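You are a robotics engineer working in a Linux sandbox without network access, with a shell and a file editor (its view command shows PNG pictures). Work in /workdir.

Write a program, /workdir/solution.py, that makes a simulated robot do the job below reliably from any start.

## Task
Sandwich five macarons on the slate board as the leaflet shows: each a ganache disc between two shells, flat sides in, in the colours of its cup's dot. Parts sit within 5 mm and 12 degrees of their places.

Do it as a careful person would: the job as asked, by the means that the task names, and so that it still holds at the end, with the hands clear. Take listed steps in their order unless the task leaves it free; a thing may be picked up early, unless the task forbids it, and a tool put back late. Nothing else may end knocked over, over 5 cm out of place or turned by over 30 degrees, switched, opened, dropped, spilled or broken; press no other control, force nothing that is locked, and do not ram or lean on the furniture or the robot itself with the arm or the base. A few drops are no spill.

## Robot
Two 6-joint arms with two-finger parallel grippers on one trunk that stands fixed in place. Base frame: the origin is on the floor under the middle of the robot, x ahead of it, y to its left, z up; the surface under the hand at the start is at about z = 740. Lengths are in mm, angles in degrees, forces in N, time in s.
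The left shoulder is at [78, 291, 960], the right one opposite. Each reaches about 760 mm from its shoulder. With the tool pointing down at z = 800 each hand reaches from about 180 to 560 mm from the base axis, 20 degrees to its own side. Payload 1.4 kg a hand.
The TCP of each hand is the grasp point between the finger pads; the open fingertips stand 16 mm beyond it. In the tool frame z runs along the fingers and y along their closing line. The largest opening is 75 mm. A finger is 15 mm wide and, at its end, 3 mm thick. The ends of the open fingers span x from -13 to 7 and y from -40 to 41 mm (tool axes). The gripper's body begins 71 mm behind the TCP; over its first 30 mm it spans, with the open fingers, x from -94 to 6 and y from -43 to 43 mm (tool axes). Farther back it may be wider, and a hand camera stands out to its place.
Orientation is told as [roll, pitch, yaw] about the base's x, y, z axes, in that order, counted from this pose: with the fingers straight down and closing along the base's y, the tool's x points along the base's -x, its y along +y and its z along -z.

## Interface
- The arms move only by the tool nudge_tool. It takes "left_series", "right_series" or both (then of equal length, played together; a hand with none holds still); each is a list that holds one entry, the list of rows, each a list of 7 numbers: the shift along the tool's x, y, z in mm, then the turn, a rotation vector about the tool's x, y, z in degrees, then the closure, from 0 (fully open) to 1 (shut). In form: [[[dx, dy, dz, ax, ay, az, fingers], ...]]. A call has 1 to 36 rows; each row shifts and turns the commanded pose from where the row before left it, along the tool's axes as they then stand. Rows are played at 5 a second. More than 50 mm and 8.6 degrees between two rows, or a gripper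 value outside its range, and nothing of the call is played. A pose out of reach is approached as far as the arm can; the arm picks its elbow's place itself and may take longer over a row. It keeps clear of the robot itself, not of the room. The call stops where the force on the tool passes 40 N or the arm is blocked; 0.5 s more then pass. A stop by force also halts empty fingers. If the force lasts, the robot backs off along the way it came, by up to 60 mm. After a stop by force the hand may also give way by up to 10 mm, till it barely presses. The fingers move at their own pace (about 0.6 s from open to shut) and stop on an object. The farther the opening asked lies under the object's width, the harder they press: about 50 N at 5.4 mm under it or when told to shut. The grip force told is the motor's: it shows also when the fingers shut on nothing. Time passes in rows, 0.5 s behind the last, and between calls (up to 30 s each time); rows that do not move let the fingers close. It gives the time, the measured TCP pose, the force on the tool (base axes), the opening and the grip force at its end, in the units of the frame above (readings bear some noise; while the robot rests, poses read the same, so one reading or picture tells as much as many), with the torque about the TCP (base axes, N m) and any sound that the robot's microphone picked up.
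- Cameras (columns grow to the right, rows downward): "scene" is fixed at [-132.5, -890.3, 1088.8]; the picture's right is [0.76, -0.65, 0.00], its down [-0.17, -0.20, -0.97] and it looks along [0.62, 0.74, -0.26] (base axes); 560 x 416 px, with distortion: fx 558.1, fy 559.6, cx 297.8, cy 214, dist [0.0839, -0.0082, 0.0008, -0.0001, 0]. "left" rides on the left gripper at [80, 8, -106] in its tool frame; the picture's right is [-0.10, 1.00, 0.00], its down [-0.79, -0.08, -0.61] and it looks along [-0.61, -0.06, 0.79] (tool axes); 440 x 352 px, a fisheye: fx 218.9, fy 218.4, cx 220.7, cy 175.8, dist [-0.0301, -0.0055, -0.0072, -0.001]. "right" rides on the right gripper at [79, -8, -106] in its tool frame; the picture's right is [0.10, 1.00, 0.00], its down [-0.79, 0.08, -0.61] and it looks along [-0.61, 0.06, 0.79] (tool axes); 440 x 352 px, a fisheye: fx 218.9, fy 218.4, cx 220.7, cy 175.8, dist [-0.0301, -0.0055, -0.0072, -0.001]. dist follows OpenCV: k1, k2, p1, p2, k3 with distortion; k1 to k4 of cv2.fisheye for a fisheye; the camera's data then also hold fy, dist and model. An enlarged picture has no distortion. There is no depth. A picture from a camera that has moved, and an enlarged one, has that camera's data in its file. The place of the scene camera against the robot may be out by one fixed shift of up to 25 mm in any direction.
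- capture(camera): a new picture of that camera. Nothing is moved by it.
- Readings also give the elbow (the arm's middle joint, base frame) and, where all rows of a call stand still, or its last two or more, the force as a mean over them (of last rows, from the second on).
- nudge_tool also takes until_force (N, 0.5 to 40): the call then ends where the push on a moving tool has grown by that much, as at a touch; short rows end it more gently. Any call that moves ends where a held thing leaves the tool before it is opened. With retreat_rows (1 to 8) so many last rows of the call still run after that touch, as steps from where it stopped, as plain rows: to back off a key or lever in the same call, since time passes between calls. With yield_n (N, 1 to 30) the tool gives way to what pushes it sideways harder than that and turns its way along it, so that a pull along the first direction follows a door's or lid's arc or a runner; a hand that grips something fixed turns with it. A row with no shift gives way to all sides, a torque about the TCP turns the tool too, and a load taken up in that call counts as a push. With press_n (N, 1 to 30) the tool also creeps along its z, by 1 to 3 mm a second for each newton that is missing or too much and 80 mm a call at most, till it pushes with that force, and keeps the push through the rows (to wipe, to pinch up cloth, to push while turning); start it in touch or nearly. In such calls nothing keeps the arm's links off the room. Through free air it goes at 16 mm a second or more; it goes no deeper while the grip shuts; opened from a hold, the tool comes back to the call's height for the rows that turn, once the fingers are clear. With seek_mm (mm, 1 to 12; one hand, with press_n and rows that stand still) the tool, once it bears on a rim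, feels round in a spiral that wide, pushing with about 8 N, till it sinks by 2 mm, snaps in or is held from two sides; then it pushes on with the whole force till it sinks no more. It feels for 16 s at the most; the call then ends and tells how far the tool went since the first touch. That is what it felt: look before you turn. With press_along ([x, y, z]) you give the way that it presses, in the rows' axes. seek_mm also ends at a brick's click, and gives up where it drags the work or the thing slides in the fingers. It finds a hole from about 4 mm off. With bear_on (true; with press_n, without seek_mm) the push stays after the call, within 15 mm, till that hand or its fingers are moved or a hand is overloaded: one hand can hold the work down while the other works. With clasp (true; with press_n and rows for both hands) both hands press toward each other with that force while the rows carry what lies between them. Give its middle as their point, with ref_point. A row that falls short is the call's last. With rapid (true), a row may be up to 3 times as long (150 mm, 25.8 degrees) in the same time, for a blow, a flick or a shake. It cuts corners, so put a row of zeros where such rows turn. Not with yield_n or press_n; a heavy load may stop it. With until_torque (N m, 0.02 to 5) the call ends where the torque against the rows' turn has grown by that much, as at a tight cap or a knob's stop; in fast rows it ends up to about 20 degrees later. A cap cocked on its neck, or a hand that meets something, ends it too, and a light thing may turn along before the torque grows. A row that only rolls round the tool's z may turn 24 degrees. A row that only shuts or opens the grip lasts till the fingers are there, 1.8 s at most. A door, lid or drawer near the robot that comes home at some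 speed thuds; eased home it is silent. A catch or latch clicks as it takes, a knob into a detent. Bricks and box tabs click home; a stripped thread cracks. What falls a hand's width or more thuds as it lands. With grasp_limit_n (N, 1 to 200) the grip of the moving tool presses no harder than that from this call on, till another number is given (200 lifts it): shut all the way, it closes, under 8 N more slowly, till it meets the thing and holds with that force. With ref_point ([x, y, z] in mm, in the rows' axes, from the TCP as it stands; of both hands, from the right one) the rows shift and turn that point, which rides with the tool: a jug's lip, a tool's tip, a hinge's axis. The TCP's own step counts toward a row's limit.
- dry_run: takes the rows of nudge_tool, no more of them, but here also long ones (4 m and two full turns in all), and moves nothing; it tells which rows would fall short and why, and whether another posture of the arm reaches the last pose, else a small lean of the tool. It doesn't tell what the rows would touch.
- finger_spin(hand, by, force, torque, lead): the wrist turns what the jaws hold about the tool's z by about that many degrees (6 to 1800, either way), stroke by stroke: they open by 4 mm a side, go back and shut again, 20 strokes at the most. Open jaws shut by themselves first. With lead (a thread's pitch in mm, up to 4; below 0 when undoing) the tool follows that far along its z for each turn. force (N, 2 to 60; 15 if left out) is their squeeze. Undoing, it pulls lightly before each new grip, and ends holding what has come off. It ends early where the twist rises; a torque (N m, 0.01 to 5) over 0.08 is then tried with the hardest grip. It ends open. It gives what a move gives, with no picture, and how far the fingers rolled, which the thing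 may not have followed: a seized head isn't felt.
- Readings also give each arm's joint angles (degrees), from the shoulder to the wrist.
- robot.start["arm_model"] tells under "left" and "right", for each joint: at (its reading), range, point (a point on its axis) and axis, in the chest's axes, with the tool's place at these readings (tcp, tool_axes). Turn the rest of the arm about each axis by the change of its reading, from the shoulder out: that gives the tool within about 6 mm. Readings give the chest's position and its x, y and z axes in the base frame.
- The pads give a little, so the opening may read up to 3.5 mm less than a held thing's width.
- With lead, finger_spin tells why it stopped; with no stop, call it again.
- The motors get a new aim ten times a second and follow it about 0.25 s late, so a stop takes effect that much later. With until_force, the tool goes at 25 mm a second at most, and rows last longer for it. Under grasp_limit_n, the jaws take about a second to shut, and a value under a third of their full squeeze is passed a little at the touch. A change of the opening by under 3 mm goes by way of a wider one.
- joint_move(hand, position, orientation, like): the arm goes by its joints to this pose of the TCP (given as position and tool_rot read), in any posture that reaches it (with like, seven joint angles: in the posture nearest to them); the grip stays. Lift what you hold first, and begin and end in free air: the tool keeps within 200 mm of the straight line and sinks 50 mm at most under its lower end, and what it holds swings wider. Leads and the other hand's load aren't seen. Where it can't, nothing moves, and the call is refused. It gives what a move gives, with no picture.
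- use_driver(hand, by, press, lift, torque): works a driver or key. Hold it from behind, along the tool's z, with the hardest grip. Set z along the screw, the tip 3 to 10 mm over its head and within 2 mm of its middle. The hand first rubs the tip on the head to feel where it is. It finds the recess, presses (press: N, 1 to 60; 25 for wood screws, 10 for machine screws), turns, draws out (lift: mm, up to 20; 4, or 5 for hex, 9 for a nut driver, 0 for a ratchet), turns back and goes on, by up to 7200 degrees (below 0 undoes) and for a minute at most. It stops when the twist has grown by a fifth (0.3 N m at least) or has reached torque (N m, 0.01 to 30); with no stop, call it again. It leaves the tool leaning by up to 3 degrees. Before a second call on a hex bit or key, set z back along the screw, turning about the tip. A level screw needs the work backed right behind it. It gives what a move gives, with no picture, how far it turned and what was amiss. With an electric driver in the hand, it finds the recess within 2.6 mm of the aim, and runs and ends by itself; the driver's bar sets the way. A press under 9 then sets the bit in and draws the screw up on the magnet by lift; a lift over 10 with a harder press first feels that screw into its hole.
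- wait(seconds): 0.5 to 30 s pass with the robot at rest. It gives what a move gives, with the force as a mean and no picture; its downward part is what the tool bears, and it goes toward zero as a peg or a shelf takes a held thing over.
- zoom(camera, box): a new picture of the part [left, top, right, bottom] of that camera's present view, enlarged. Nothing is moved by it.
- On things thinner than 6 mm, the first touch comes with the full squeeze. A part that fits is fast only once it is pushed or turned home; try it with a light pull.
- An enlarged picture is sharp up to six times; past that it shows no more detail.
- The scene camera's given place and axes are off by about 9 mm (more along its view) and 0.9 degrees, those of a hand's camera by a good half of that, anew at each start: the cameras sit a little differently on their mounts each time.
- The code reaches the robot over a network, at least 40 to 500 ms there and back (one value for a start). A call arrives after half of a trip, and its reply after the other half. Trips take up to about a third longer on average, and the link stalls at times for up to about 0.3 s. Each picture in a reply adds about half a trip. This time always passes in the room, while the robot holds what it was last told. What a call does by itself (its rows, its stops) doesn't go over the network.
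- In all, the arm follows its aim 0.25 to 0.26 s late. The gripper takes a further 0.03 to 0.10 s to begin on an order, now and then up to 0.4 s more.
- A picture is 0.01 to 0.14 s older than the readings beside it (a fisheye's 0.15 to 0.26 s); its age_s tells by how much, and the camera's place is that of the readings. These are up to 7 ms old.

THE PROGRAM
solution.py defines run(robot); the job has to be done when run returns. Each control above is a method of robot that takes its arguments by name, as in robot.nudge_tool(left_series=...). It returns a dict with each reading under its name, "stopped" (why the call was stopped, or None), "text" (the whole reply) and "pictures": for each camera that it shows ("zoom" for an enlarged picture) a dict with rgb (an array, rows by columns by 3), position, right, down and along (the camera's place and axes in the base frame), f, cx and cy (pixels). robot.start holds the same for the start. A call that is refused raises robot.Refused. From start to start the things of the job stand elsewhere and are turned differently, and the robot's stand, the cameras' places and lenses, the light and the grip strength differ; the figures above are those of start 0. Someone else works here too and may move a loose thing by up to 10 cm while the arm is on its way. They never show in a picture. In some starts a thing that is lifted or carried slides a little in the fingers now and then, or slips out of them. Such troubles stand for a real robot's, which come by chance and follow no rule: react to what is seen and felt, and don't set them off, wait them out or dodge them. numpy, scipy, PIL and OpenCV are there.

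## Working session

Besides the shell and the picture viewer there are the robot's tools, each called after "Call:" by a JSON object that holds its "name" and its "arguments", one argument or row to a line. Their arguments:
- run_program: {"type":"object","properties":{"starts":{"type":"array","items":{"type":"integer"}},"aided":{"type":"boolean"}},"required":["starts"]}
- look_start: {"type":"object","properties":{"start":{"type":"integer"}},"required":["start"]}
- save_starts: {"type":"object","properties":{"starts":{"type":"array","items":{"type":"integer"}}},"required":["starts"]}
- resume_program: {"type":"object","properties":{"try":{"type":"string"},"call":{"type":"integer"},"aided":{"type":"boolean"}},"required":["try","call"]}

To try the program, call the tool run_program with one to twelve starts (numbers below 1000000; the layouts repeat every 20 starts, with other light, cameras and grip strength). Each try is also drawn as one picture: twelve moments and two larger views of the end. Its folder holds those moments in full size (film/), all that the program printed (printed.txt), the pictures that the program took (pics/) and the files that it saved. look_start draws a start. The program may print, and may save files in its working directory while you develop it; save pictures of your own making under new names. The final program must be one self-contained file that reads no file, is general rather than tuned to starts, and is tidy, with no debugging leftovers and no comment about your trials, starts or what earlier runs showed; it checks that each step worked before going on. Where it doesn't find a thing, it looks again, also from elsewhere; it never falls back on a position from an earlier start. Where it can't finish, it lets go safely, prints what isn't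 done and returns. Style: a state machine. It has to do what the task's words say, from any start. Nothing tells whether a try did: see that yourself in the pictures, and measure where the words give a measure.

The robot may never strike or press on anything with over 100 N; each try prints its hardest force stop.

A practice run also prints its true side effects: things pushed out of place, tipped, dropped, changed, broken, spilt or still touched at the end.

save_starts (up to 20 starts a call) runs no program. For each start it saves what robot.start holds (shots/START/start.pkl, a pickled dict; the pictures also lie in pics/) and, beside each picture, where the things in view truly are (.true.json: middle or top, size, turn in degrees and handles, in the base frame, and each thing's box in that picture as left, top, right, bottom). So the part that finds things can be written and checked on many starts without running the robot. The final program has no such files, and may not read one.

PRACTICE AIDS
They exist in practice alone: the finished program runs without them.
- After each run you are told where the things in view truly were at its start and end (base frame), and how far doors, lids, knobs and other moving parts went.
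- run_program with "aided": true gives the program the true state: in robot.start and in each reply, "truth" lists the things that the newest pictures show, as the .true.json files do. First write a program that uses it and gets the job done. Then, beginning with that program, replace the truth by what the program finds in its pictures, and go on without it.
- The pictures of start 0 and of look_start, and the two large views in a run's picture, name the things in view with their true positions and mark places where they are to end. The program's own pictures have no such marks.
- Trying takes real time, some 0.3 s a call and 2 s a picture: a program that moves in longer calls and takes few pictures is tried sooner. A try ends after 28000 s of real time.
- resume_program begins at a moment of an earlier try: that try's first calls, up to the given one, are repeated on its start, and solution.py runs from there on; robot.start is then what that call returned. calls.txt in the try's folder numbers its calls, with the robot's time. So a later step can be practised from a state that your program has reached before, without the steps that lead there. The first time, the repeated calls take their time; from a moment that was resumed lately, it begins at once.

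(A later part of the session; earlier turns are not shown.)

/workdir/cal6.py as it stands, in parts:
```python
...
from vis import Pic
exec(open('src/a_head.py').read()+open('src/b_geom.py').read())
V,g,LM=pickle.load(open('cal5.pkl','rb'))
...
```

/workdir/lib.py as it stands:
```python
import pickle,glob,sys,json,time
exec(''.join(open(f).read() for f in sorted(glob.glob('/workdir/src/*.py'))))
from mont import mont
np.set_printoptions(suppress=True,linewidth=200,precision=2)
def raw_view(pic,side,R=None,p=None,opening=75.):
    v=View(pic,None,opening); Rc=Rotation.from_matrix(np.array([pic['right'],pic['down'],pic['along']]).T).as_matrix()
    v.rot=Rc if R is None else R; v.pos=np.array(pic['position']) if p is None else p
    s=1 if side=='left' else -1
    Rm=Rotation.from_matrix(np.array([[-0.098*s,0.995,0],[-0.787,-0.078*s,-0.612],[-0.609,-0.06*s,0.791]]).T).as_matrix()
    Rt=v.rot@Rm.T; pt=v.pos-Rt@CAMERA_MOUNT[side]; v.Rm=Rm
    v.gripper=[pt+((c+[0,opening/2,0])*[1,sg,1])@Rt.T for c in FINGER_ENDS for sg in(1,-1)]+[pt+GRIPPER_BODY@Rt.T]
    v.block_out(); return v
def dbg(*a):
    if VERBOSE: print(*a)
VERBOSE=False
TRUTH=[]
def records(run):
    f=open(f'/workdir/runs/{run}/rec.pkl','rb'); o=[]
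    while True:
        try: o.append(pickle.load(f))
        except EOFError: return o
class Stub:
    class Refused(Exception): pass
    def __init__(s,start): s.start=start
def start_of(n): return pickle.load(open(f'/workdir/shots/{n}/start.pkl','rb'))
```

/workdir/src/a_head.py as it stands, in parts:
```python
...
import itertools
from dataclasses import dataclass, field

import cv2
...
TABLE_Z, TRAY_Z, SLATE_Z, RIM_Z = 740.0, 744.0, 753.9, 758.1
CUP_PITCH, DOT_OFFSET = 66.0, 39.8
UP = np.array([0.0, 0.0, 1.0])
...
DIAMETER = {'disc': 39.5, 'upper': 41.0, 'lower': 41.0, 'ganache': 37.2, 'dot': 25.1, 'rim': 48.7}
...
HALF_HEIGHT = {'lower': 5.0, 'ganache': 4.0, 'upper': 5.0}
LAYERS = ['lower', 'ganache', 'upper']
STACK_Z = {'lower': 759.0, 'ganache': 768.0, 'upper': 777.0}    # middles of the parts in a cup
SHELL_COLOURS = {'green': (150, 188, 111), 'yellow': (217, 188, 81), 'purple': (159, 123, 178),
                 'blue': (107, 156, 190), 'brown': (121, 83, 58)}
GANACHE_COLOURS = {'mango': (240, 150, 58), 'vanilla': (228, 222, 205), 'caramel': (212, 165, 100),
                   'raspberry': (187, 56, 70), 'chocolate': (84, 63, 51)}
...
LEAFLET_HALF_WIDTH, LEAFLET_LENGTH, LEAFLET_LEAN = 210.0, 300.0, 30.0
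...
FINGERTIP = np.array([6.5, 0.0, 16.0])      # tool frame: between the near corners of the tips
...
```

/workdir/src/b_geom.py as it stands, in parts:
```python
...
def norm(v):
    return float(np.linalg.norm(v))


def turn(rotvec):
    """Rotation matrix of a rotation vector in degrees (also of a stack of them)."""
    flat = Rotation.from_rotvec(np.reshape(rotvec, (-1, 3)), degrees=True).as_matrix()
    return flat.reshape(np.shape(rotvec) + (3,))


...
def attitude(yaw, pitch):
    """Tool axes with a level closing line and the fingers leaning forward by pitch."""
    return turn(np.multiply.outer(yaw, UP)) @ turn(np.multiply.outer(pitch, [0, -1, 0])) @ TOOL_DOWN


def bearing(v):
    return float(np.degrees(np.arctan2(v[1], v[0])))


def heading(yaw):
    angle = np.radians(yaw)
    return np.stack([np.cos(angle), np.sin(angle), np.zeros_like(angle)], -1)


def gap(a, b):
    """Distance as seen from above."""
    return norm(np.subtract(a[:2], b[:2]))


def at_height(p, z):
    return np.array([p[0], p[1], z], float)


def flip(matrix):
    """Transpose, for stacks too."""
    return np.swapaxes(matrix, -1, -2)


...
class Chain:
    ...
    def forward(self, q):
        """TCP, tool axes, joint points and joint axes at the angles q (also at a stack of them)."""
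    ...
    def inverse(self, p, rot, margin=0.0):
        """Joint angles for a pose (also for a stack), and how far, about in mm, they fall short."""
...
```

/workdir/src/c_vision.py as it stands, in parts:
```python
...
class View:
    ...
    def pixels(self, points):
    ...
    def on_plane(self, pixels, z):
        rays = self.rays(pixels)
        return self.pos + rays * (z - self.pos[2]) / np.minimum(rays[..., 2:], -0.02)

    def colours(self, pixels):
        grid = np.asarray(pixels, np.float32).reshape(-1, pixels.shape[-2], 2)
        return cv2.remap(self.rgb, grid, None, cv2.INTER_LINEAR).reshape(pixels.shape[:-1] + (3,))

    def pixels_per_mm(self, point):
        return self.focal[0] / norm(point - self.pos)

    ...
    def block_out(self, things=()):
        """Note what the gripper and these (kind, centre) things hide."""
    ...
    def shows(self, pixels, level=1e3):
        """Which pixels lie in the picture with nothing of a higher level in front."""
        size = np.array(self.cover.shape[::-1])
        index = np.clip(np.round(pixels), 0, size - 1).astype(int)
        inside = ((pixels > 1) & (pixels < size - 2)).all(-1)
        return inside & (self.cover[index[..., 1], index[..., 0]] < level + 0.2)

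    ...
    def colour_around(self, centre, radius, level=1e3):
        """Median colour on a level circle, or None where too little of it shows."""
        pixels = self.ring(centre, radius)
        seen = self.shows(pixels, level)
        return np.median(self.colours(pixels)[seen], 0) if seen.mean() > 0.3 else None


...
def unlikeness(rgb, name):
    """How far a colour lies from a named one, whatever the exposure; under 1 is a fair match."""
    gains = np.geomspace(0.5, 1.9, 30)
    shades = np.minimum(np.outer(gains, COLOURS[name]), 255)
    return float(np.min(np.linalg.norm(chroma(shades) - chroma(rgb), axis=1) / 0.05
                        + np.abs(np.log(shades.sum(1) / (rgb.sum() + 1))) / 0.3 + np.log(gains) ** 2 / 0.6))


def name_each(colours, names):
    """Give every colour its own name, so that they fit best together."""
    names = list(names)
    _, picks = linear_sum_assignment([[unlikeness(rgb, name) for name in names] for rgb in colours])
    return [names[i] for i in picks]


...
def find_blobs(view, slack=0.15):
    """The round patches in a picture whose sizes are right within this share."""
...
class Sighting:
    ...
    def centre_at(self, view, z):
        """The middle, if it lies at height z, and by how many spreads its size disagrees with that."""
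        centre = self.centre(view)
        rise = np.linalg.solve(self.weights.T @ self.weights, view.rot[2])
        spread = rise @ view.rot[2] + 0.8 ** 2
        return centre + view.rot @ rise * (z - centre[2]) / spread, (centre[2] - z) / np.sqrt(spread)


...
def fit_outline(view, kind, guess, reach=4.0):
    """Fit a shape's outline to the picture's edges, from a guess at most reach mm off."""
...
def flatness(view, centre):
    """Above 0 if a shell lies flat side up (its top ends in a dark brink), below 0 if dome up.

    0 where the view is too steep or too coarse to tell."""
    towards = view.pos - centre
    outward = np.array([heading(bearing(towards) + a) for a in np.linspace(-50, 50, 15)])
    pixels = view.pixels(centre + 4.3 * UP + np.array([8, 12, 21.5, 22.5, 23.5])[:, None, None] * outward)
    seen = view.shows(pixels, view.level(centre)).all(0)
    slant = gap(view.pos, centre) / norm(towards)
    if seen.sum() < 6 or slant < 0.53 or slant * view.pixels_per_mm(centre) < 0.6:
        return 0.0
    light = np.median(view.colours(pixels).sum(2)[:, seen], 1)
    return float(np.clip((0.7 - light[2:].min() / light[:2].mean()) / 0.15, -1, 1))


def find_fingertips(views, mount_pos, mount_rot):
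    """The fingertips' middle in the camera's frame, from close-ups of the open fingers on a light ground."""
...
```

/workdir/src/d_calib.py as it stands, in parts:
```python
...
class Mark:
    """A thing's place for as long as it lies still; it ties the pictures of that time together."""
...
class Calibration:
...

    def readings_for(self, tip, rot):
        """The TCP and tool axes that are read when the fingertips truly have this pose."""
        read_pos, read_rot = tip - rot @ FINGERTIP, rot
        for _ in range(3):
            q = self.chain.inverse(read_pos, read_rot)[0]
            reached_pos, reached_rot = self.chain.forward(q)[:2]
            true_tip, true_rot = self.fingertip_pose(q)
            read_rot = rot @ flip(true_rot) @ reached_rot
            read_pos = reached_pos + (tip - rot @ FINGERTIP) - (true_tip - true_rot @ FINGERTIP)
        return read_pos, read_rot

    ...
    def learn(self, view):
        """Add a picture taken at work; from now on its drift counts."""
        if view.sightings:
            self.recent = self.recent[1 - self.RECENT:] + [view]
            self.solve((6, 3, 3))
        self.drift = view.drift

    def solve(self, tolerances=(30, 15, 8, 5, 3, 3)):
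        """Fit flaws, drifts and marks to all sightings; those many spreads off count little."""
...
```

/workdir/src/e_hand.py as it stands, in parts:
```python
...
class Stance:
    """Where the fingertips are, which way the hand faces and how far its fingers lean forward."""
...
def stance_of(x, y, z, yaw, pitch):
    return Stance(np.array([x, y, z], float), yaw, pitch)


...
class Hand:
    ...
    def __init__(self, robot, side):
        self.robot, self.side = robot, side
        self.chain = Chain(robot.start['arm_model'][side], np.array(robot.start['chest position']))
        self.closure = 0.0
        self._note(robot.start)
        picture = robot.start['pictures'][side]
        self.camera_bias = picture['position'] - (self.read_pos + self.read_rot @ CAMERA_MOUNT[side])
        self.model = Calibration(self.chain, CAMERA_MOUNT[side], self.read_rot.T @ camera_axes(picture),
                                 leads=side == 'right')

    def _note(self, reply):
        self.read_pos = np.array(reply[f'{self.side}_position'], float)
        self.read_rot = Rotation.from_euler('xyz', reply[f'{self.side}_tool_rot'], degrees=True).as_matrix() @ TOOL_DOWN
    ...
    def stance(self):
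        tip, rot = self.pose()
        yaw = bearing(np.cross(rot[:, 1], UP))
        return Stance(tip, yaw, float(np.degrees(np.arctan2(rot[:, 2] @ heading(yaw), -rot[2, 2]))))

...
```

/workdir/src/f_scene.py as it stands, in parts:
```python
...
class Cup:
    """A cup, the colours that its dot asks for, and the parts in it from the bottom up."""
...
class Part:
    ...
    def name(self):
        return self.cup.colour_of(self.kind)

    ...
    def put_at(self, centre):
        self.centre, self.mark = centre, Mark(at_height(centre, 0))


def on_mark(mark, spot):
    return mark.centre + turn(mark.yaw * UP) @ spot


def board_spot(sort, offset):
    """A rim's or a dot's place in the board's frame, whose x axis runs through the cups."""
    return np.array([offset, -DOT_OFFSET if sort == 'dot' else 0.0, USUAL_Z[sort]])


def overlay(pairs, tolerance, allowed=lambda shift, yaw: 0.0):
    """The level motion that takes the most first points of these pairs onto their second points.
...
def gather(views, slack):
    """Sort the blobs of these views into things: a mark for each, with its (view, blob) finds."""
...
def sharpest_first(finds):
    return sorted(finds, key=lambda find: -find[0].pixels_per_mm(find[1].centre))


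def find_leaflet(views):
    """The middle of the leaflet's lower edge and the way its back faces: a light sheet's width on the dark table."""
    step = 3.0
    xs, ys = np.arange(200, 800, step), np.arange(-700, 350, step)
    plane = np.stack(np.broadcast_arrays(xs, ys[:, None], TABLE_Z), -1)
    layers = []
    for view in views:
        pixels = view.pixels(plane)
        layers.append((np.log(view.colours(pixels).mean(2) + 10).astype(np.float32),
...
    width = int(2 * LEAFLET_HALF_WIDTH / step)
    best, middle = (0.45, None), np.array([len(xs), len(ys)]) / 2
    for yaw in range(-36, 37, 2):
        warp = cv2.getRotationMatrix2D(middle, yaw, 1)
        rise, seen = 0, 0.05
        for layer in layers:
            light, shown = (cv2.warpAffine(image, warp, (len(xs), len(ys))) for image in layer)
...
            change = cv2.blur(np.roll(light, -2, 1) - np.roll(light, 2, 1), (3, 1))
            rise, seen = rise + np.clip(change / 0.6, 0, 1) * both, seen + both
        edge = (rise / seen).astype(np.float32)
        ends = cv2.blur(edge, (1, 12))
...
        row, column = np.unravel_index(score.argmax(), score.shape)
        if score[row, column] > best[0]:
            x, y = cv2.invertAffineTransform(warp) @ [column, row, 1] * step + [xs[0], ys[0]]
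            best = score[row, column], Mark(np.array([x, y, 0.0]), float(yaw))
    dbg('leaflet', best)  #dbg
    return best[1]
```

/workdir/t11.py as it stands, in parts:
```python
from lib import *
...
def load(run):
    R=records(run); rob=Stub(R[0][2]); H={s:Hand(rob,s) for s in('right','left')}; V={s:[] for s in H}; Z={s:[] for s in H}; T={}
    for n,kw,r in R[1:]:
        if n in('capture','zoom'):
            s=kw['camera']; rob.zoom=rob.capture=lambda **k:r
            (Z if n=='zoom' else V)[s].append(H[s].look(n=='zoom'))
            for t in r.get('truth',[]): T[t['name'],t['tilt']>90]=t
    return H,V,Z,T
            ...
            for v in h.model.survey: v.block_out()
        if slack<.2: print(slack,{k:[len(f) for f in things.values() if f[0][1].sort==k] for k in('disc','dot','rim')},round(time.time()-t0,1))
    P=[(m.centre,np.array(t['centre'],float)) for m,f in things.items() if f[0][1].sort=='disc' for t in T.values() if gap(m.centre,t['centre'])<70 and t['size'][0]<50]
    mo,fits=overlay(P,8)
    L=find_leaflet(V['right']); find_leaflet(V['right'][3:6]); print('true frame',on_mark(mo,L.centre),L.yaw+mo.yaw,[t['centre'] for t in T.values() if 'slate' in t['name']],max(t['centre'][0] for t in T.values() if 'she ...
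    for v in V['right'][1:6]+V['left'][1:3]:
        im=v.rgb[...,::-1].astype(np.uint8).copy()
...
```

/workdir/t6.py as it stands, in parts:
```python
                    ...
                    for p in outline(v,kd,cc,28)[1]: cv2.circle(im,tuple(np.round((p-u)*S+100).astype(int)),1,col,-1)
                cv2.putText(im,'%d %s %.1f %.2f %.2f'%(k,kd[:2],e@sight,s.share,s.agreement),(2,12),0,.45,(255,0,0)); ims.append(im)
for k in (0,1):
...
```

View /workdir/v/a.png

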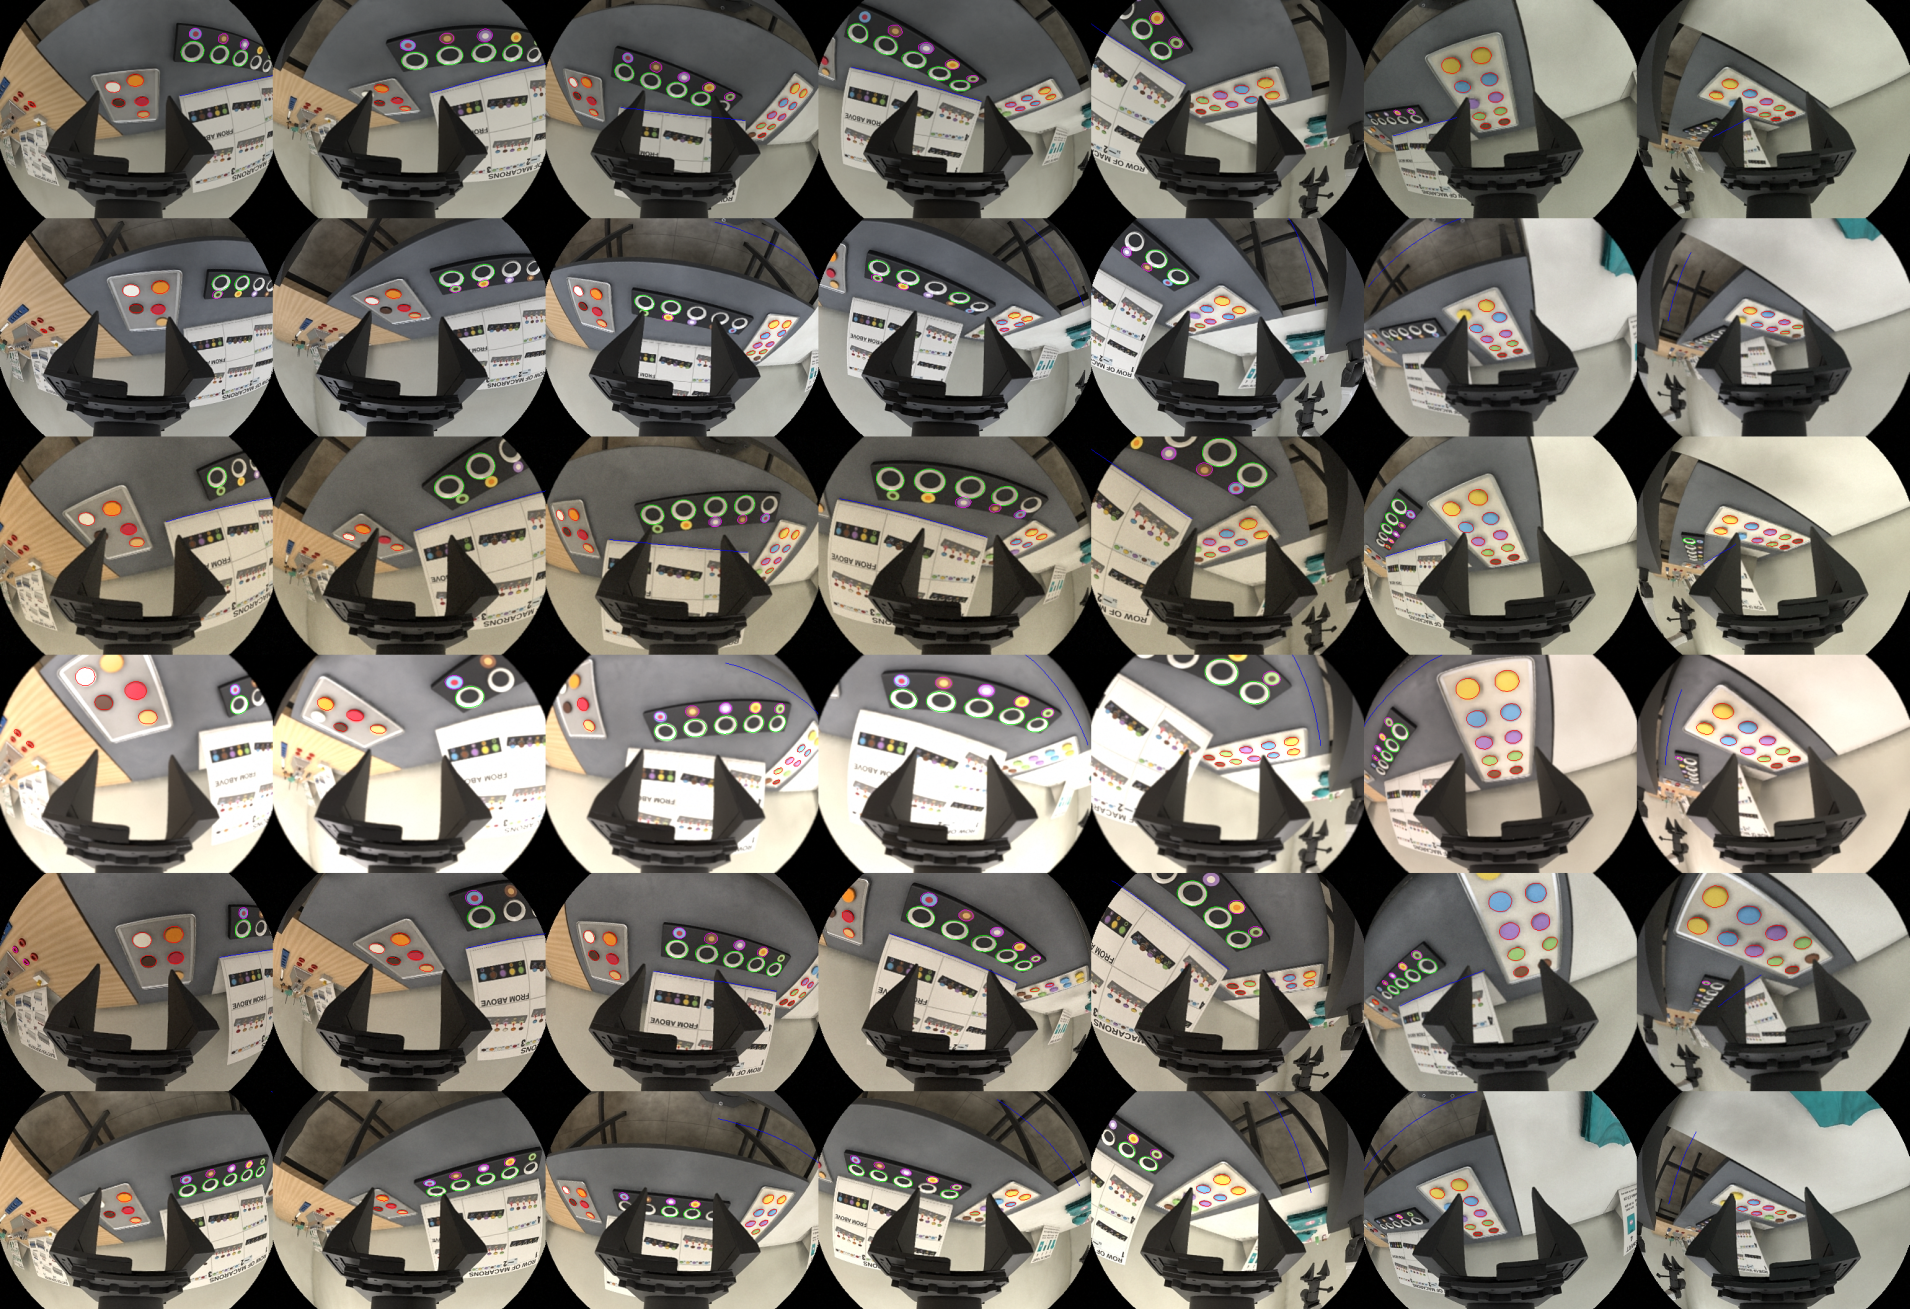

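```bash
cd /workdir && ls src && python3 - <<'EOF'
s=open('src/f_scene.py').read()
s=s.replace("""        layers.append((np.log(view.colours(pixels).mean(2) + 10).astype(np.float32),
                       view.shows(pixels).astype(np.float32)))
""","""        layers.append((np.log(view.colours(pixels).mean(2) + 10).astype(np.float32),
                       np.pad(view.shows(pixels)[4:-4, 4:-4], 4).astype(np.float32)))
""")
s=s.replace("both = np.roll(shown, -3, 1) * np.roll(shown, 3, 1) > 0.99","both = cv2.erode(shown, np.ones((1, 9)), borderValue=0) > 0.99")
s=s.replace("score = cv2.blur(edge, (1, width)) - 0.4 * sum(np.roll(ends, way * (width // 2 + 8), 0) for way in (1, -1))",
"""score = cv2.blur(edge, (1, width), borderType=cv2.BORDER_CONSTANT)
        score -= 0.4 * sum(np.roll(ends, way * (width // 2 + 8), 0) for way in (1, -1))""")
open('src/f_scene.py','w').write(s)
s=open('t11.py').read()
s=s.replace("VERBOSE=True","import lib; lib.VERBOSE=True").replace("        print(slack,","        if slack<.2: print(slack,").replace("    for h in H.values(): print(h.model.flaws)\n","").replace("; print(s,f, None if f is None else h.model.mount_rot@f+h.model.mount_pos-FINGERTIP)","").replace("; print(mo,len(fits),np.array([gap(on_mark(mo,P[i][0]),P[i][1]) for i in fits]))","")
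s=s.replace("round(time.time()-t0,1))\n    for v in V","[t['centre'] for t in T.values() if 'slate' in t['name']],max(t['centre'][0] for t in T.values() if 'shell' in t['name']),max(t['centre'][0] for t in T.values() if 'disc' in t['name']))\n    for v in V")
open('t11.py','w').write(s)
EOF
python3 t11.py 008_start{0,3,6,8,13,15}
```

```text
a_head.py
b_geom.py
c_vision.py
d_calib.py
e_hand.py
f_scene.py
008_start0
0.15 {'disc': [5, 5, 4, 5, 5, 1, 8, 9, 9, 9, 9, 8, 9, 9, 9, 6], 'dot': [6, 4, 7, 1, 7, 8], 'rim': [5, 5, 5, 4, 4]} 7.7
leaflet (np.float32(0.91051835), Mark(centre=array([ 503.94, -201.88,    0.  ]), yaw=2.0, anchor=None))
leaflet (np.float32(0.92197406), Mark(centre=array([ 503.94, -201.88,    0.  ]), yaw=2.0, anchor=None))
true frame [ 505.15 -199.86    0.  ] 0.5353236888236734 [[382.0, -238.0, 749.0]] 589.0 546.0
008_start3
0.15 {'disc': [5, 5, 3, 5, 4, 1, 8, 8, 10, 6, 9, 7, 9, 9, 4, 4, 1, 1, 1], 'dot': [6, 5, 2, 1], 'rim': [4, 6, 7, 2]} 6.6
leaflet (np.float32(0.86682), Mark(centre=array([ 612.29, -210.1 ,    0.  ]), yaw=2.0, anchor=None))
leaflet (np.float32(0.81760675), Mark(centre=array([ 612.29, -210.1 ,    0.  ]), yaw=2.0, anchor=None))
true frame [ 604.12 -205.9     0.  ] 0.5860208501141912 [[432.0, -184.0, 749.0]] 683.0 526.0
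008_start6
0.15 {'disc': [3, 5, 4, 4, 3, 8, 9, 8, 9, 9, 8, 8, 5, 5, 6, 1], 'dot': [8, 7, 8, 2, 2], 'rim': [6, 5, 6, 7, 6]} 6.9
leaflet (np.float32(0.89454544), Mark(centre=array([ 437., -211.,    0.]), yaw=0.0, anchor=None))
leaflet (np.float32(0.88414454), Mark(centre=array([ 437., -211.,    0.]), yaw=0.0, anchor=None))
true frame [ 450.16 -222.42    0.  ] -0.5306944943423312 [[322.0, -170.0, 749.0]] 614.0 486.0
008_start8
0.15 {'disc': [4, 2, 5, 2, 1, 1, 3, 8, 8, 7, 7, 7, 8, 4, 4, 6, 3, 5], 'dot': [6, 6, 5, 6, 8], 'rim': [6, 5, 8, 7, 6]} 7.3
leaflet (np.float32(0.76248264), Mark(centre=array([ 460.4 , -158.37,    0.  ]), yaw=2.0, anchor=None))
leaflet (np.float32(0.807284), Mark(centre=array([ 460.5 , -161.37,    0.  ]), yaw=2.0, anchor=None))
true frame [ 443.93 -161.24    0.  ] 1.1022458623168045 [[312.0, -147.0, 749.0]] 542.0 364.0
008_start13
0.15 {'disc': [6, 4, 5, 6, 6, 5, 8, 6, 7, 9, 4, 4, 2, 4, 2], 'dot': [1, 1, 5, 5, 6, 8, 8], 'rim': [5, 6, 4, 8, 8]} 7.0
leaflet (np.float32(0.94545126), Mark(centre=array([446.31, -98.83,   0.  ]), yaw=2.0, anchor=None))
leaflet (np.float32(0.9590234), Mark(centre=array([449.2 , -95.72,   0.  ]), yaw=2.0, anchor=None))
true frame [449.36 -84.53   0.  ] 2.0710509026541986 [[339.0, -118.0, 749.0]] 490.0 494.0
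008_start15
0.15 {'disc': [5, 6, 5, 2, 4, 4, 9, 9, 9, 7, 6, 9, 4, 4, 3, 1], 'dot': [6, 6, 6, 8, 6], 'rim': [5, 4, 5, 5, 7]} 6.8
leaflet (np.float32(0.8167175), Mark(centre=array([ 565.71, -270.35,    0.  ]), yaw=-2.0, anchor=None))
leaflet (np.float32(0.8510087), Mark(centre=array([ 566., -274.,    0.]), yaw=0.0, anchor=None))
true frame [ 580.43 -271.41    0.  ] -2.9043738580121983 [[474.0, -255.0, 749.0]] 669.0 581.0
```

```bash
cd /workdir && cat >> src/f_scene.py <<'EOF'


def is_sound(sighting, view, guess, reach, least_share):
    """Whether an outline fit really found a thing of the right size near the guess."""
    if sighting is None or sighting.share < least_share or sighting.agreement < 0.7:
        return False
    centre, surprise = sighting.centre_at(view, guess[2])
    return gap(centre, guess) < 1.6 * reach and abs(surprise) < 5


def looks_like(rgb, name):
    """Whether no other colour of its sort fits clearly better."""
    rivals = SHELL_COLOURS if name in SHELL_COLOURS else GANACHE_COLOURS
    return unlikeness(rgb, name) < min(3.5, 1.0 + min(unlikeness(rgb, rival) for rival in rivals))


def sight_part(view, part, guess, reach, least_share=0.45):
    """The part's sighting near a guess, if its size, colour and side up are right."""
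    sighting = fit_outline(view, part.kind, guess, reach)
    if not is_sound(sighting, view, guess, reach, least_share) or not looks_like(sighting.colour, part.name):
        return None
    if FLAT_UP[part.kind] * flatness(view, sighting.centre_at(view, guess[2])[0]) < -0.6:
        return None
    return sighting


def flat_evidence(finds):
    """From -1 for a disc that these views show dome up to 1 for one flat side up."""
    votes = []
    for view, blob in finds:
        sighting = fit_outline(view, 'lower', blob.centre, 6)
        if is_sound(sighting, view, blob.centre, 6, 0.45):
            votes.append(flatness(view, sighting.centre_at(view, blob.centre[2])[0]))
    return sum(votes) / max(np.count_nonzero(votes), 1)


class Scene:
    """What is known of the leaflet, the board and the parts."""

    def __init__(self):
        self.leaflet = self.board = self.board_mark = None
        self.cups, self.parts = [], []
        self.free_spots = []

    def place_of(self, part):
        return on_mark(self.board, [part.cup.offset, 0.0, STACK_Z[part.kind]])

    def known_parts(self):
        return [part for part in self.parts if part.centre is not None]

    def _on_table(self, things):
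        """Leave out what only seems to lie there: the leaflet's print and the neighbours' things."""
        def plausible(mark):
            behind, aside, _ = (mark.centre - self.leaflet.centre) @ turn(self.leaflet.yaw * UP)
            return abs(aside) < 560 and (behind < 0 or abs(aside) > LEAFLET_HALF_WIDTH)
        return {mark: finds for mark, finds in things.items() if plausible(mark)}

    def read_board(self, things, views):
        """Find the board for the first time and read its dots."""
        pairs = [(board_spot(finds[0][1].sort, offset), mark.centre) for offset in CUP_OFFSETS
                 for mark, finds in self._on_table(things).items() if finds[0][1].sort != 'disc']
        board, fits = overlay(pairs, 8)
        if len(fits) < 6 or np.ptp([pairs[i][0][0] for i in fits]) < np.ptp(CUP_OFFSETS):
            return False
        rings, cores = [], []
        for offset in CUP_OFFSETS:
            dot = on_mark(board, board_spot('dot', offset))
            readings = []
            for view in sorted(views, key=lambda v: -v.pixels_per_mm(dot)):
                sighting = fit_outline(view, 'dot', dot, 6)
                if len(readings) < 4 and is_sound(sighting, view, dot, 6, 0.7):
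                    readings.append([view.colour_around(sighting.centre(view), radius) for radius in (9.5, 2)])
            readings = [reading for reading in readings if all(colour is not None for colour in reading)]
            if not readings:
                return False
            rings.append([ring for ring, _ in readings])
            cores.append([core for _, core in readings])
        self.cups = [Cup(*cup) for cup in zip(CUP_OFFSETS, name_each(rings, SHELL_COLOURS),
                                              name_each(cores, GANACHE_COLOURS))]
        self.parts = [Part(kind, cup) for kind in LAYERS for cup in self.cups]
        self.board, self.board_mark = board, Mark(board.centre, board.yaw)
        return True

    def find_board(self, view):
        """Look for the board anew, by its rims, its dots and what is stacked on it."""
        view.block_out()
        pairs, coloured = [], []
        for blob in find_blobs(view, 0.2):
            for cup in self.cups:
                if blob.sort == 'disc' and cup.stack and looks_like(blob.colour, cup.stack[-1].name):
                    top = view.on_plane(view.pixels(blob.centre), cup.stack[-1].centre[2])
                    pairs.append((board_spot('rim', cup.offset), top))
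                elif blob.sort == 'rim' or blob.sort == 'dot' and looks_like(blob.colour, cup.shell):
                    pairs.append((board_spot(blob.sort, cup.offset), blob.centre))
                else:
                    continue
                coloured.append(blob.sort != 'rim')
        board, fits = overlay(pairs, 7)
        if len(fits) < 3 or not any(coloured[i] for i in fits):
            return False
        self._shift_board(board)
        self.board_mark = Mark(board.centre, board.yaw)
        return True

    def _shift_board(self, board):
        for part in self.parts:
            if part.placed:
                part.centre = on_mark(board, (part.centre - self.board.centre) @ turn(self.board.yaw * UP))
        self.board = board

    def find_parts(self, things, wanted):
        """Tell which of these things the wanted parts are; gives those that were found."""
        others = [part.centre for part in self.known_parts() if part not in wanted]
        discs = [(mark, finds) for mark, finds in self._on_table(things).items()
                 if finds[0][1].sort == 'disc' and all(gap(mark.centre, centre) > 20 for centre in others)]
        costs = np.zeros((len(wanted), len(discs)))
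        for column, (mark, finds) in enumerate(discs):
            blobs, flat = [blob for _, blob in sharpest_first(finds)[:5]], flat_evidence(finds)
            for row, part in enumerate(wanted):
                costs[row, column] = (np.mean([unlikeness(blob.colour, part.name) for blob in blobs])
                                      + abs(np.median([blob.width for blob in blobs]) - DIAMETER[part.kind]) / 4
                                      - FLAT_UP[part.kind] * flat + abs(FLAT_UP[part.kind] * flat) + 1 / len(finds)
                                      + (0 if part.centre is None else gap(part.centre, mark.centre) / 100))
        found = []
        for row, column in zip(*linear_sum_assignment(np.minimum(costs, 5))):
            dbg('  find', wanted[row], discs[column][0].centre, '%.2f %.2f' % (costs[row, column], flat_evidence(discs[column][1])))  #dbg
            if costs[row, column] < 5:
                wanted[row].put_at(at_height(discs[column][0].centre, TRAY_Z + HALF_HEIGHT[wanted[row].kind]))
                found.append(wanted[row])
        return found

    def sight(self, view, reach):
        """Measure the board and the parts on the trays in a picture, where they are expected."""
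        view.block_out([(part.kind, part.centre) for part in self.known_parts()])
        found = [(sight_part(view, part, part.centre, reach), part.mark, part.centre[2] * UP)
                 for part in self.parts if part.mark is not None]
        for cup, sort in itertools.product(self.cups, ('dot', 'rim')):
            spot = board_spot(sort, cup.offset)
            sighting = fit_outline(view, sort, on_mark(self.board, spot), reach)
            if is_sound(sighting, view, on_mark(self.board, spot), reach, 0.3):
                found.append((sighting, self.board_mark, spot))
        view.sightings = [replace(sighting, mark=mark, spot=spot) for sighting, mark, spot in found if sighting]

    def adopt_marks(self):
        self.board = Mark(self.board_mark.centre, self.board_mark.yaw)
        for part in self.parts:
            if part.mark is not None:
                part.centre = at_height(part.mark.centre, part.centre[2])

    def observe(self, hand, view):
        """Learn from a picture taken at work.  Gives the parts that it confirms, and whether it confirms the board."""
        self.sight(view, 5)
        hand.model.learn(view)
        places = [(sighting, sighting.centre_at(view, sighting.spot[2])[0]) for sighting in view.sightings]
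        seen = []
        for part, (sighting, centre) in itertools.product(self.parts, places):
            if sighting.mark is part.mark:
                seen.append(part)
                if view.pixels_per_mm(centre) > 1.2:
                    part.centre = centre
                    if gap(centre, part.mark.centre) > 2.5:
                        part.put_at(centre)
        board, fits = overlay([(s.spot, centre) for s, centre in places if s.mark is self.board_mark], 2.5)
        dbg('  obs', [str(p) for p in seen], len(fits), len(places), 'drift', view.drift, 'z', np.array([s.centre(view)[2] - s.spot[2] for s, _ in places]))  #dbg
        if len(fits) < 3 or not self._colours_agree(view, board):
            return seen, False
        self._shift_board(board)
        if gap(board.centre, self.board_mark.centre) > 2.5:
            self.board_mark = Mark(board.centre, board.yaw)
        return seen, True

    def _colours_agree(self, view, board):
        """Guards against taking one cup for its neighbour."""
        colours = [(view.colour_around(on_mark(board, board_spot('dot', cup.offset)), 9.5, SLATE_Z), cup.shell)
                   for cup in self.cups]
        votes = [looks_like(colour, name) for colour, name in colours if colour is not None]
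        return 2 * sum(votes) >= len(votes)
EOF
cat > src/g_plan.py <<'EOF'


# ------------------------------------------------------------------ planning

def grasp_tip(kind, centre, yaw, pitch):
    """Where the fingertips go to hold a part by its widest line (also for stacks of angles)."""
    ahead = np.asarray(5.5 - 0.11 * pitch)[..., None] * heading(yaw)
    return centre - ahead + (TIP_HEIGHT[kind] - HALF_HEIGHT[kind]) * UP


def box_distance(points, low, high):
    return np.linalg.norm(np.maximum(np.maximum(low - points, points - high), 0), axis=-1)


@dataclass
class Transfer:
    """One part's way in one hand: to its cup, or to a free spot from where the other hand goes on."""
    part: Part
    hand: Hand
    pitch: float
    spot: np.ndarray
    cost: float


class Planner:
    """Chooses hands, stances and ways that are in reach and clear of everything."""

    def __init__(self, scene, hands):
        self.scene, self.hands = scene, hands

    def _wall(self):
        return max([self.scene.leaflet.centre[0] + 160] + [part.centre[0] + 70 for part in self.scene.known_parts()])

    def _room(self, hand, tips, rots, opening, carried):
        """For a stack of poses: the arm's room in mm (below 0 if out of reach), and the hand's room among the parts."""
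        q, short = hand.chain.inverse(*hand.model.readings_for(tips, rots, 1), margin=4)
        elbow, *wrist = np.moveaxis(hand.chain.forward(q + hand.model.flaws[:6])[2], 1, 0)[2:]
        arm = np.stack([(elbow + wrist[0]) / 2, *wrist], 1) + hand.model.flaws[9:12]
        fingers = FINGER_BALLS + [0, opening / 2, 0, 0]
        balls = np.vstack([fingers, fingers * [1, -1, 1, 1], BODY_BALLS])
        centres = np.concatenate([tips[:, None] + (balls[:, :3] - FINGERTIP) @ flip(rots), arm], 1)
        radii = np.r_[balls[:, 3], [ARM_RADIUS] * 4]

        leaflet = self.scene.leaflet
        slanted = (centres - at_height(leaflet.centre, TABLE_Z)) @ turn(leaflet.yaw * UP) @ turn([0, LEAFLET_LEAN, 0])
        other = next(h for h in self.hands if h is not hand)
        parked = other.chain.forward(other.park_angles)
        parked = np.vstack([parked[0], parked[2], (parked[2][1] + parked[2][2]) / 2])
        room = np.min([
            box_distance(slanted, [0, -LEAFLET_HALF_WIDTH, 0], [150, LEAFLET_HALF_WIDTH, LEAFLET_LENGTH]) - 10,
            box_distance(centres, *PLATFORM),
            self._wall() - centres[..., 0],
            np.linalg.norm(centres[..., None, :] - parked, axis=-1).min(-1) - 70,
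            np.where(radii > 10, centres[..., 2] - RIM_Z + 5, 99)], 0) - radii
        room = np.minimum(room.min(1), np.where(short < 1, q[:, 2] - LEAST_ELBOW, -short))

        parts = [part for part in self.scene.known_parts()
                 if part is not carried and not (carried and part.placed and part.cup is carried.cup)]
        among = [np.maximum(np.linalg.norm((centres - part.centre)[..., :2], axis=-1) - DIAMETER[part.kind] / 2,
                            centres[..., 2] - part.centre[2] - HALF_HEIGHT[part.kind]) - radii for part in parts]
        return room, np.min(among, (0, 2))

    def ratings(self, hand, part, centre, pitches=PITCHES):
        """For each pitch, the cost of the best way to hold a part at this place, and its yaw."""
        turns = np.arange(-75.0, 76, 15)
        pitch, yaw = np.meshgrid(pitches, bearing(centre - hand.chain.shoulder) + turns, indexing='ij')
        room, among = self._room(hand, grasp_tip(part.kind, centre, yaw.ravel(), pitch.ravel()),
                                 attitude(yaw.ravel(), pitch.ravel()), DIAMETER[part.kind] + OPEN_BY, part)
        cost = np.maximum(1 - room / 25, 0) ** 2 * 3 + np.maximum(1 - among / 6, 0) ** 2 * 4
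        cost = np.where((room > 0) & (among > 0), cost, np.inf).reshape(pitch.shape)
        cost = cost + ((pitch - 15) / 12) ** 2 + (turns / 45) ** 2
        return cost.min(1), yaw[0, cost.argmin(1)]

    def best_yaw(self, hand, part, centre, pitch):
        costs, yaws = self.ratings(hand, part, centre, [pitch])
        return yaws[0] if np.isfinite(costs[0]) else None

    def free_spots(self, part):
        """Middles for this part on spots of the trays that other parts have left."""
        others = [other.centre for other in self.scene.known_parts() if other is not part]
        return [spot + HALF_HEIGHT[part.kind] * UP for spot in self.scene.free_spots
                if all(gap(spot, centre) > 48 for centre in others)]

    def transfer(self, part):
        """The cheapest first leg of a part's way to its cup, or None."""
        picks = {hand: self.ratings(hand, part, part.centre)[0] for hand in self.hands}
        places = {hand: self.ratings(hand, part, self.scene.place_of(part))[0] for hand in self.hands}
        options = [(hand, None, picks[hand] + places[hand]) for hand in self.hands]
        if min(costs.min() for _, _, costs in options) > RELAY_COST:
            for spot in self.free_spots(part):
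                stops = {hand: self.ratings(hand, part, spot)[0] for hand in self.hands}
                options += [(first, spot, picks[first] + stops[first] + RELAY_COST + np.min(stops[last] + places[last]))
                            for first, last in itertools.product(self.hands, repeat=2) if gap(spot, part.centre) > 20]
        hand, spot, costs = min(options, key=lambda option: option[2].min())
        return Transfer(part, hand, PITCHES[costs.argmin()], spot, costs.min()) if np.isfinite(costs.min()) else None

    def _lane(self, hand, y, z):
        """A stance in the free lane in front of the leaflet."""
        tip = np.array([max(self.scene.leaflet.centre[0] - 140, 315), y, z])
        return Stance(tip, 0.7 * bearing(tip - hand.chain.shoulder), 12.0)

    def route(self, hand, goal, carried):
        """Stances that lead to a goal with room to spare, or else with the most room; None if there is none."""
        start = hand.stance()
        a, b = start.tip[1], goal.tip[1]
        detours = [[]] + [[self._lane(hand, y, z) for y in ys] for z in (HOVER_Z, HOVER_Z + 70)
                          for ys in ([(a + b) / 2], [0.75 * a + 0.25 * b], [0.25 * a + 0.75 * b], [a], [b],
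                                     [0.75 * a + 0.25 * b, 0.25 * a + 0.75 * b], [a, b])]
        best, most = None, -4.0
        share = np.linspace(0, 1, 14)[:, None]
        for detour in detours:
            stops = np.array([[*s.tip, s.yaw, s.pitch] for s in [start, *detour, goal]])
            path = np.vstack([p + (q - p) * share for p, q in zip(stops, stops[1:])])
            room, among = self._room(hand, path[:, :3], attitude(path[:, 3], path[:, 4]), hand.opening, carried)
            room = np.minimum(room, 2 * among)
            if room.min() > min(25, room[0] - 2, room[-1] - 2):
                return detour + [goal]
            if room.min() > most:
                best, most = detour + [goal], room.min()
        return best
EOF
python3 - <<'EOF'
s=open('src/a_head.py').read()
s=s.replace("from dataclasses import dataclass, field\n","from collections import Counter\nfrom dataclasses import dataclass, field, replace\nfrom enum import Enum, auto\n")
s=s.replace("CUP_PITCH, DOT_OFFSET = 66.0, 39.8","CUP_OFFSETS, DOT_OFFSET = 66.0 * np.arange(-2, 3), 39.8")
s=s.replace("LAYERS = [","FLAT_UP = {'lower': 1, 'ganache': 0, 'upper': -1}\nLAYERS = [")
s+='''# Balls (x, y, z, radius) that stand for a finger and for the rest of the hand when room is reckoned.
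FINGER_BALLS = np.array([(4.5, 1.5, 14, 2), (-2, 1.5, 14, 2), (2, 3, 0, 4.5), (-14, 3, 2, 4),
                         (-3, 7, -25, 9), (-42, 7, -25, 9), (-80, 12, -62, 14)])
BODY_BALLS = np.array([(x, y, -82, 19) for x in (-8, -78) for y in (-46, 0, 46)] + [(82, 0, -110, 20)])
ARM_RADIUS, LEAST_ELBOW = 50.0, 15.0
PLATFORM = np.array([-400, -500, 0]), np.array([168, 500, 856])     # the robot's own stand

# ------------------------------------------------------------------ the work

HOVER_Z = 805.0                                             # of the fingertips, between the places
TIP_HEIGHT = {'lower': 4.5, 'ganache': 1.8, 'upper': 1.2}   # of the fingertips over a held part's underside
OPEN_BY = 13.0                                              # over a part's width
PITCHES = np.arange(-10.0, 46, 5)
RELAY_COST = 2.5
'''
open('src/a_head.py','w').write(s)
s=open('src/c_vision.py').read()
s=s.replace('''    """Give every colour its own name, so that they fit best together."""
    names = list(names)
    _, picks = linear_sum_assignment([[unlikeness(rgb, name) for name in names] for rgb in colours])
''','''    """Give every list of colour readings its own name, so that they fit best together."""
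    names = list(names)
    _, picks = linear_sum_assignment([[np.mean([unlikeness(rgb, name) for rgb in readings]) for name in names]
                                      for readings in colours])
''')
s=s.replace("np.array([8, 12, 21.5, 22.5, 23.5])","np.array([8, 12, 21, 22, 23, 24, 25])").replace("slant * view.pixels_per_mm(centre) < 0.6","slant * view.pixels_per_mm(centre) < 0.55")
open('src/c_vision.py','w').write(s)
s=open('src/d_calib.py').read()
s=s.replace("def readings_for(self, tip, rot):","def readings_for(self, tip, rot, rounds=3):").replace("        for _ in range(3):\n            q = self.chain","        for _ in range(rounds):\n            q = self.chain")
s=s.replace('''            reached_pos, reached_rot = self.chain.forward(q)[:2]
''','''            reached_pos, reached_rot = self.chain.forward(q)[:2]
''')
open('src/d_calib.py','w').write(s)
s=open('src/e_hand.py').read()
s=s.replace("                                 leads=side == 'right')\n","""                                 leads=side == 'right')
        self.park = stance_of(*PARKS[side])
        self.park_angles = self.chain.inverse(self.park.tip, self.park.rot)[0]
""")
open('src/e_hand.py','w').write(s)
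s=open('src/a_head.py').read()
s+='''
# Stances as fingertips' x, y, z, then yaw and pitch.
PARKS = {'left': (203, 505, 965, 55, 0), 'right': (265, -443, 965, -35, 0)}
FIRST_LOOKS = [(340, -400, 950, -15, 55), (290, -340, 890, -15, 15), (300, -250, 870, 15, 30), (270, -130, 890, 5, 5)]
# The other looks hold for a leaflet that stands at NEAR_LEAFLET, and are shifted with the real one.
NEAR_LEAFLET = np.array([450.0, -190.0, 0.0])
CLOSE_LOOKS = {
    'right': [(340, -20, 850, 45, 30), (310, -100, 850, -10, 10), (320, -250, 835, 20, 20),
              (300, -500, 850, -25, 10), (380, -490, 835, -20, 30)],
    'left': [(340, 270, 950, -5, 55), (330, 290, 845, -45, 30), (430, 170, 835, -10, 30), (290, 160, 850, -5, 10),
             (330, 40, 845, 10, 25), (300, -20, 855, -50, 20)]}
'''
open('src/a_head.py','w').write(s)
EOF
cat > t12.py <<'EOF'
from t11 import *
import lib
for run in sys.argv[1:]:
    H,V,Z,T=load(run); t0=time.time(); print(run); lib.VERBOSE=False
    for s,h in H.items():
        h.model.survey=V[s]+Z[s]
        h.model.fingertips=find_fingertips(Z[s],h.model.mount_pos,h.model.mount_rot)[None]
    views=H['right'].model.survey+H['left'].model.survey
    for slack in(.3,.2,.15):
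        for v in views: v.block_out()
        things=gather(views,slack)
        for h in H.values(): h.model.solve()
    sc=Scene(); sc.leaflet=find_leaflet(V['right'])
    ok=sc.read_board(things,views); print(ok,[(c.shell,c.ganache) for c in sc.cups])
    if not ok: continue
    lib.VERBOSE='v' in os.environ if (os:=__import__('os')) else 0
    f=sc.find_parts(things,sc.parts)
    for reach in(7,4,3):
        for v in views: sc.sight(v,reach)
        for h in H.values(): h.model.solve((10,5,3,3))
        sc.adopt_marks()
    tr=lambda p:np.array(T[(p.name+(' ganache disc' if p.kind=='ganache' else ' shell'),p.kind=='lower')]['centre'],float)
    P=[(p.centre,tr(p)) for p in f]; mo,fits=overlay(P,15)
    print(len(f),[len(v.sightings) for v in views],np.array([gap(on_mark(mo,a),b) for a,b in P]).round(1),np.abs([v.drift for v in views]).mean(0),round(time.time()-t0))
    pl=Planner(sc,list(H.values())); t0=time.time(); o=[]
    for kind in LAYERS:
        while (todo:=[p for p in sc.parts if p.kind==kind and not p.placed]):
            tt=[t for p in todo if (t:=pl.transfer(p))]
            if not tt: print('stuck',[str(p) for p in todo]); break
            t=min(tt,key=lambda t:t.cost); p=t.part; sc.free_spots.append(at_height(p.centre,TRAY_Z))
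            o.append('%s%s%d(%.1f)%s'%(p.name[:3],t.hand.side[0].upper(),t.pitch,t.cost,'' if t.spot is None else '*'))
            if t.spot is None: p.centre=sc.place_of(p); p.cup.stack.append(p)
            else: p.centre=t.spot
    print(' '.join(o),round(time.time()-t0))
EOF
python3 t12.py 008_start{0,3,6,8,13,15}
```

```text
008_start0
True [('green', 'chocolate'), ('yellow', 'mango'), ('purple', 'vanilla'), ('brown', 'caramel'), ('blue', 'raspberry')]
15 [5, 11, 11, 23, 17, 13, 20, 1, 8, 12, 9, 17, 8, 14, 15, 17, 4, 11, 10] [0.9 1.1 0.6 1.8 1.1 1.1 1.3 2.8 4.5 1.6 0.3 1.2 0.9 0.6 0.9] [0.07 0.08 0.1  0.23 0.32 0.19] 16
yelR15(0.0) bluR15(0.0) purR20(0.3) greL20(0.8) broL25(7.7)* broR15(0.0) choR15(0.0) manR15(0.0) vanR15(0.0) rasR15(0.0) carR15(0.1) yelR15(0.0) greL20(0.3) bluR20(0.7) purL15(2.5)* purR15(0.0) broL20(3.9)* broR15(0.0) 18
008_start3
False []
008_start6
True [('green', 'chocolate'), ('yellow', 'mango'), ('purple', 'vanilla'), ('brown', 'caramel'), ('blue', 'raspberry')]
15 [4, 8, 7, 19, 14, 14, 21, 1, 5, 14, 8, 17, 8, 15, 14, 20, 4, 14, 10] [1.  0.7 0.5 2.1 0.7 1.2 0.9 2.3 2.6 1.3 0.8 1.  0.9 1.7 0.7] [0.07 0.06 0.11 0.2  0.36 0.14] 15
yelR15(0.1) bluL15(0.4) purL15(0.5) broL25(2.6) greL15(2.8)* greR15(0.0) choR15(0.0) manR15(0.1) vanR15(0.1) rasR15(0.4) carR15(0.5) purL15(0.0) yelR15(0.0) bluL15(0.2) broL25(2.3) greL25(4.1)* greR15(0.0) 14
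008_start8
False []
008_start13
True [('green', 'chocolate'), ('yellow', 'mango'), ('purple', 'vanilla'), ('brown', 'caramel'), ('blue', 'raspberry')]
15 [3, 6, 8, 19, 18, 14, 18, 0, 5, 10, 3, 15, 11, 14, 10, 14, 0, 12, 6] [1.  1.2 0.4 0.9 1.1 1.5 1.  2.4 2.5 0.8 0.8 1.2 0.9 0.4 0.3] [0.04 0.05 0.1  0.19 0.23 0.12] 16
greL15(0.0) purL15(0.0) bluR20(0.5) broL20(1.0) yelL-5(7.6) choR15(0.0) manR15(0.0) vanR15(0.0) carR15(0.0) rasR15(0.0) greL15(0.0) purL15(0.0) broL20(0.3) bluL10(4.3)* bluR20(0.4) yelL0(7.4) 17
008_start15
True [('green', 'chocolate'), ('yellow', 'mango'), ('purple', 'vanilla'), ('brown', 'caramel'), ('blue', 'raspberry')]
15 [13, 12, 12, 18, 13, 9, 18, 5, 10, 15, 11, 11, 7, 14, 17, 9, 6, 11, 10] [1.5 0.2 0.4 1.2 0.7 1.3 1.2 4.3 0.8 1.7 1.  0.3 0.4 0.9 0.7] [0.07 0.08 0.17 0.21 0.36 0.15] 16
yelR15(0.0) bluR15(0.0) purR25(1.4) greL25(2.9) broL40(11.2)* broR15(0.0) manR15(0.0) vanR15(0.0) rasR15(0.0) choR20(0.3) carR25(1.4) yelR15(0.0) bluR20(0.6) purL15(2.5)* purR15(0.0) greL20(2.8)* greR15(0.0) broL35(8.1)* broR15(0.0) 27
```

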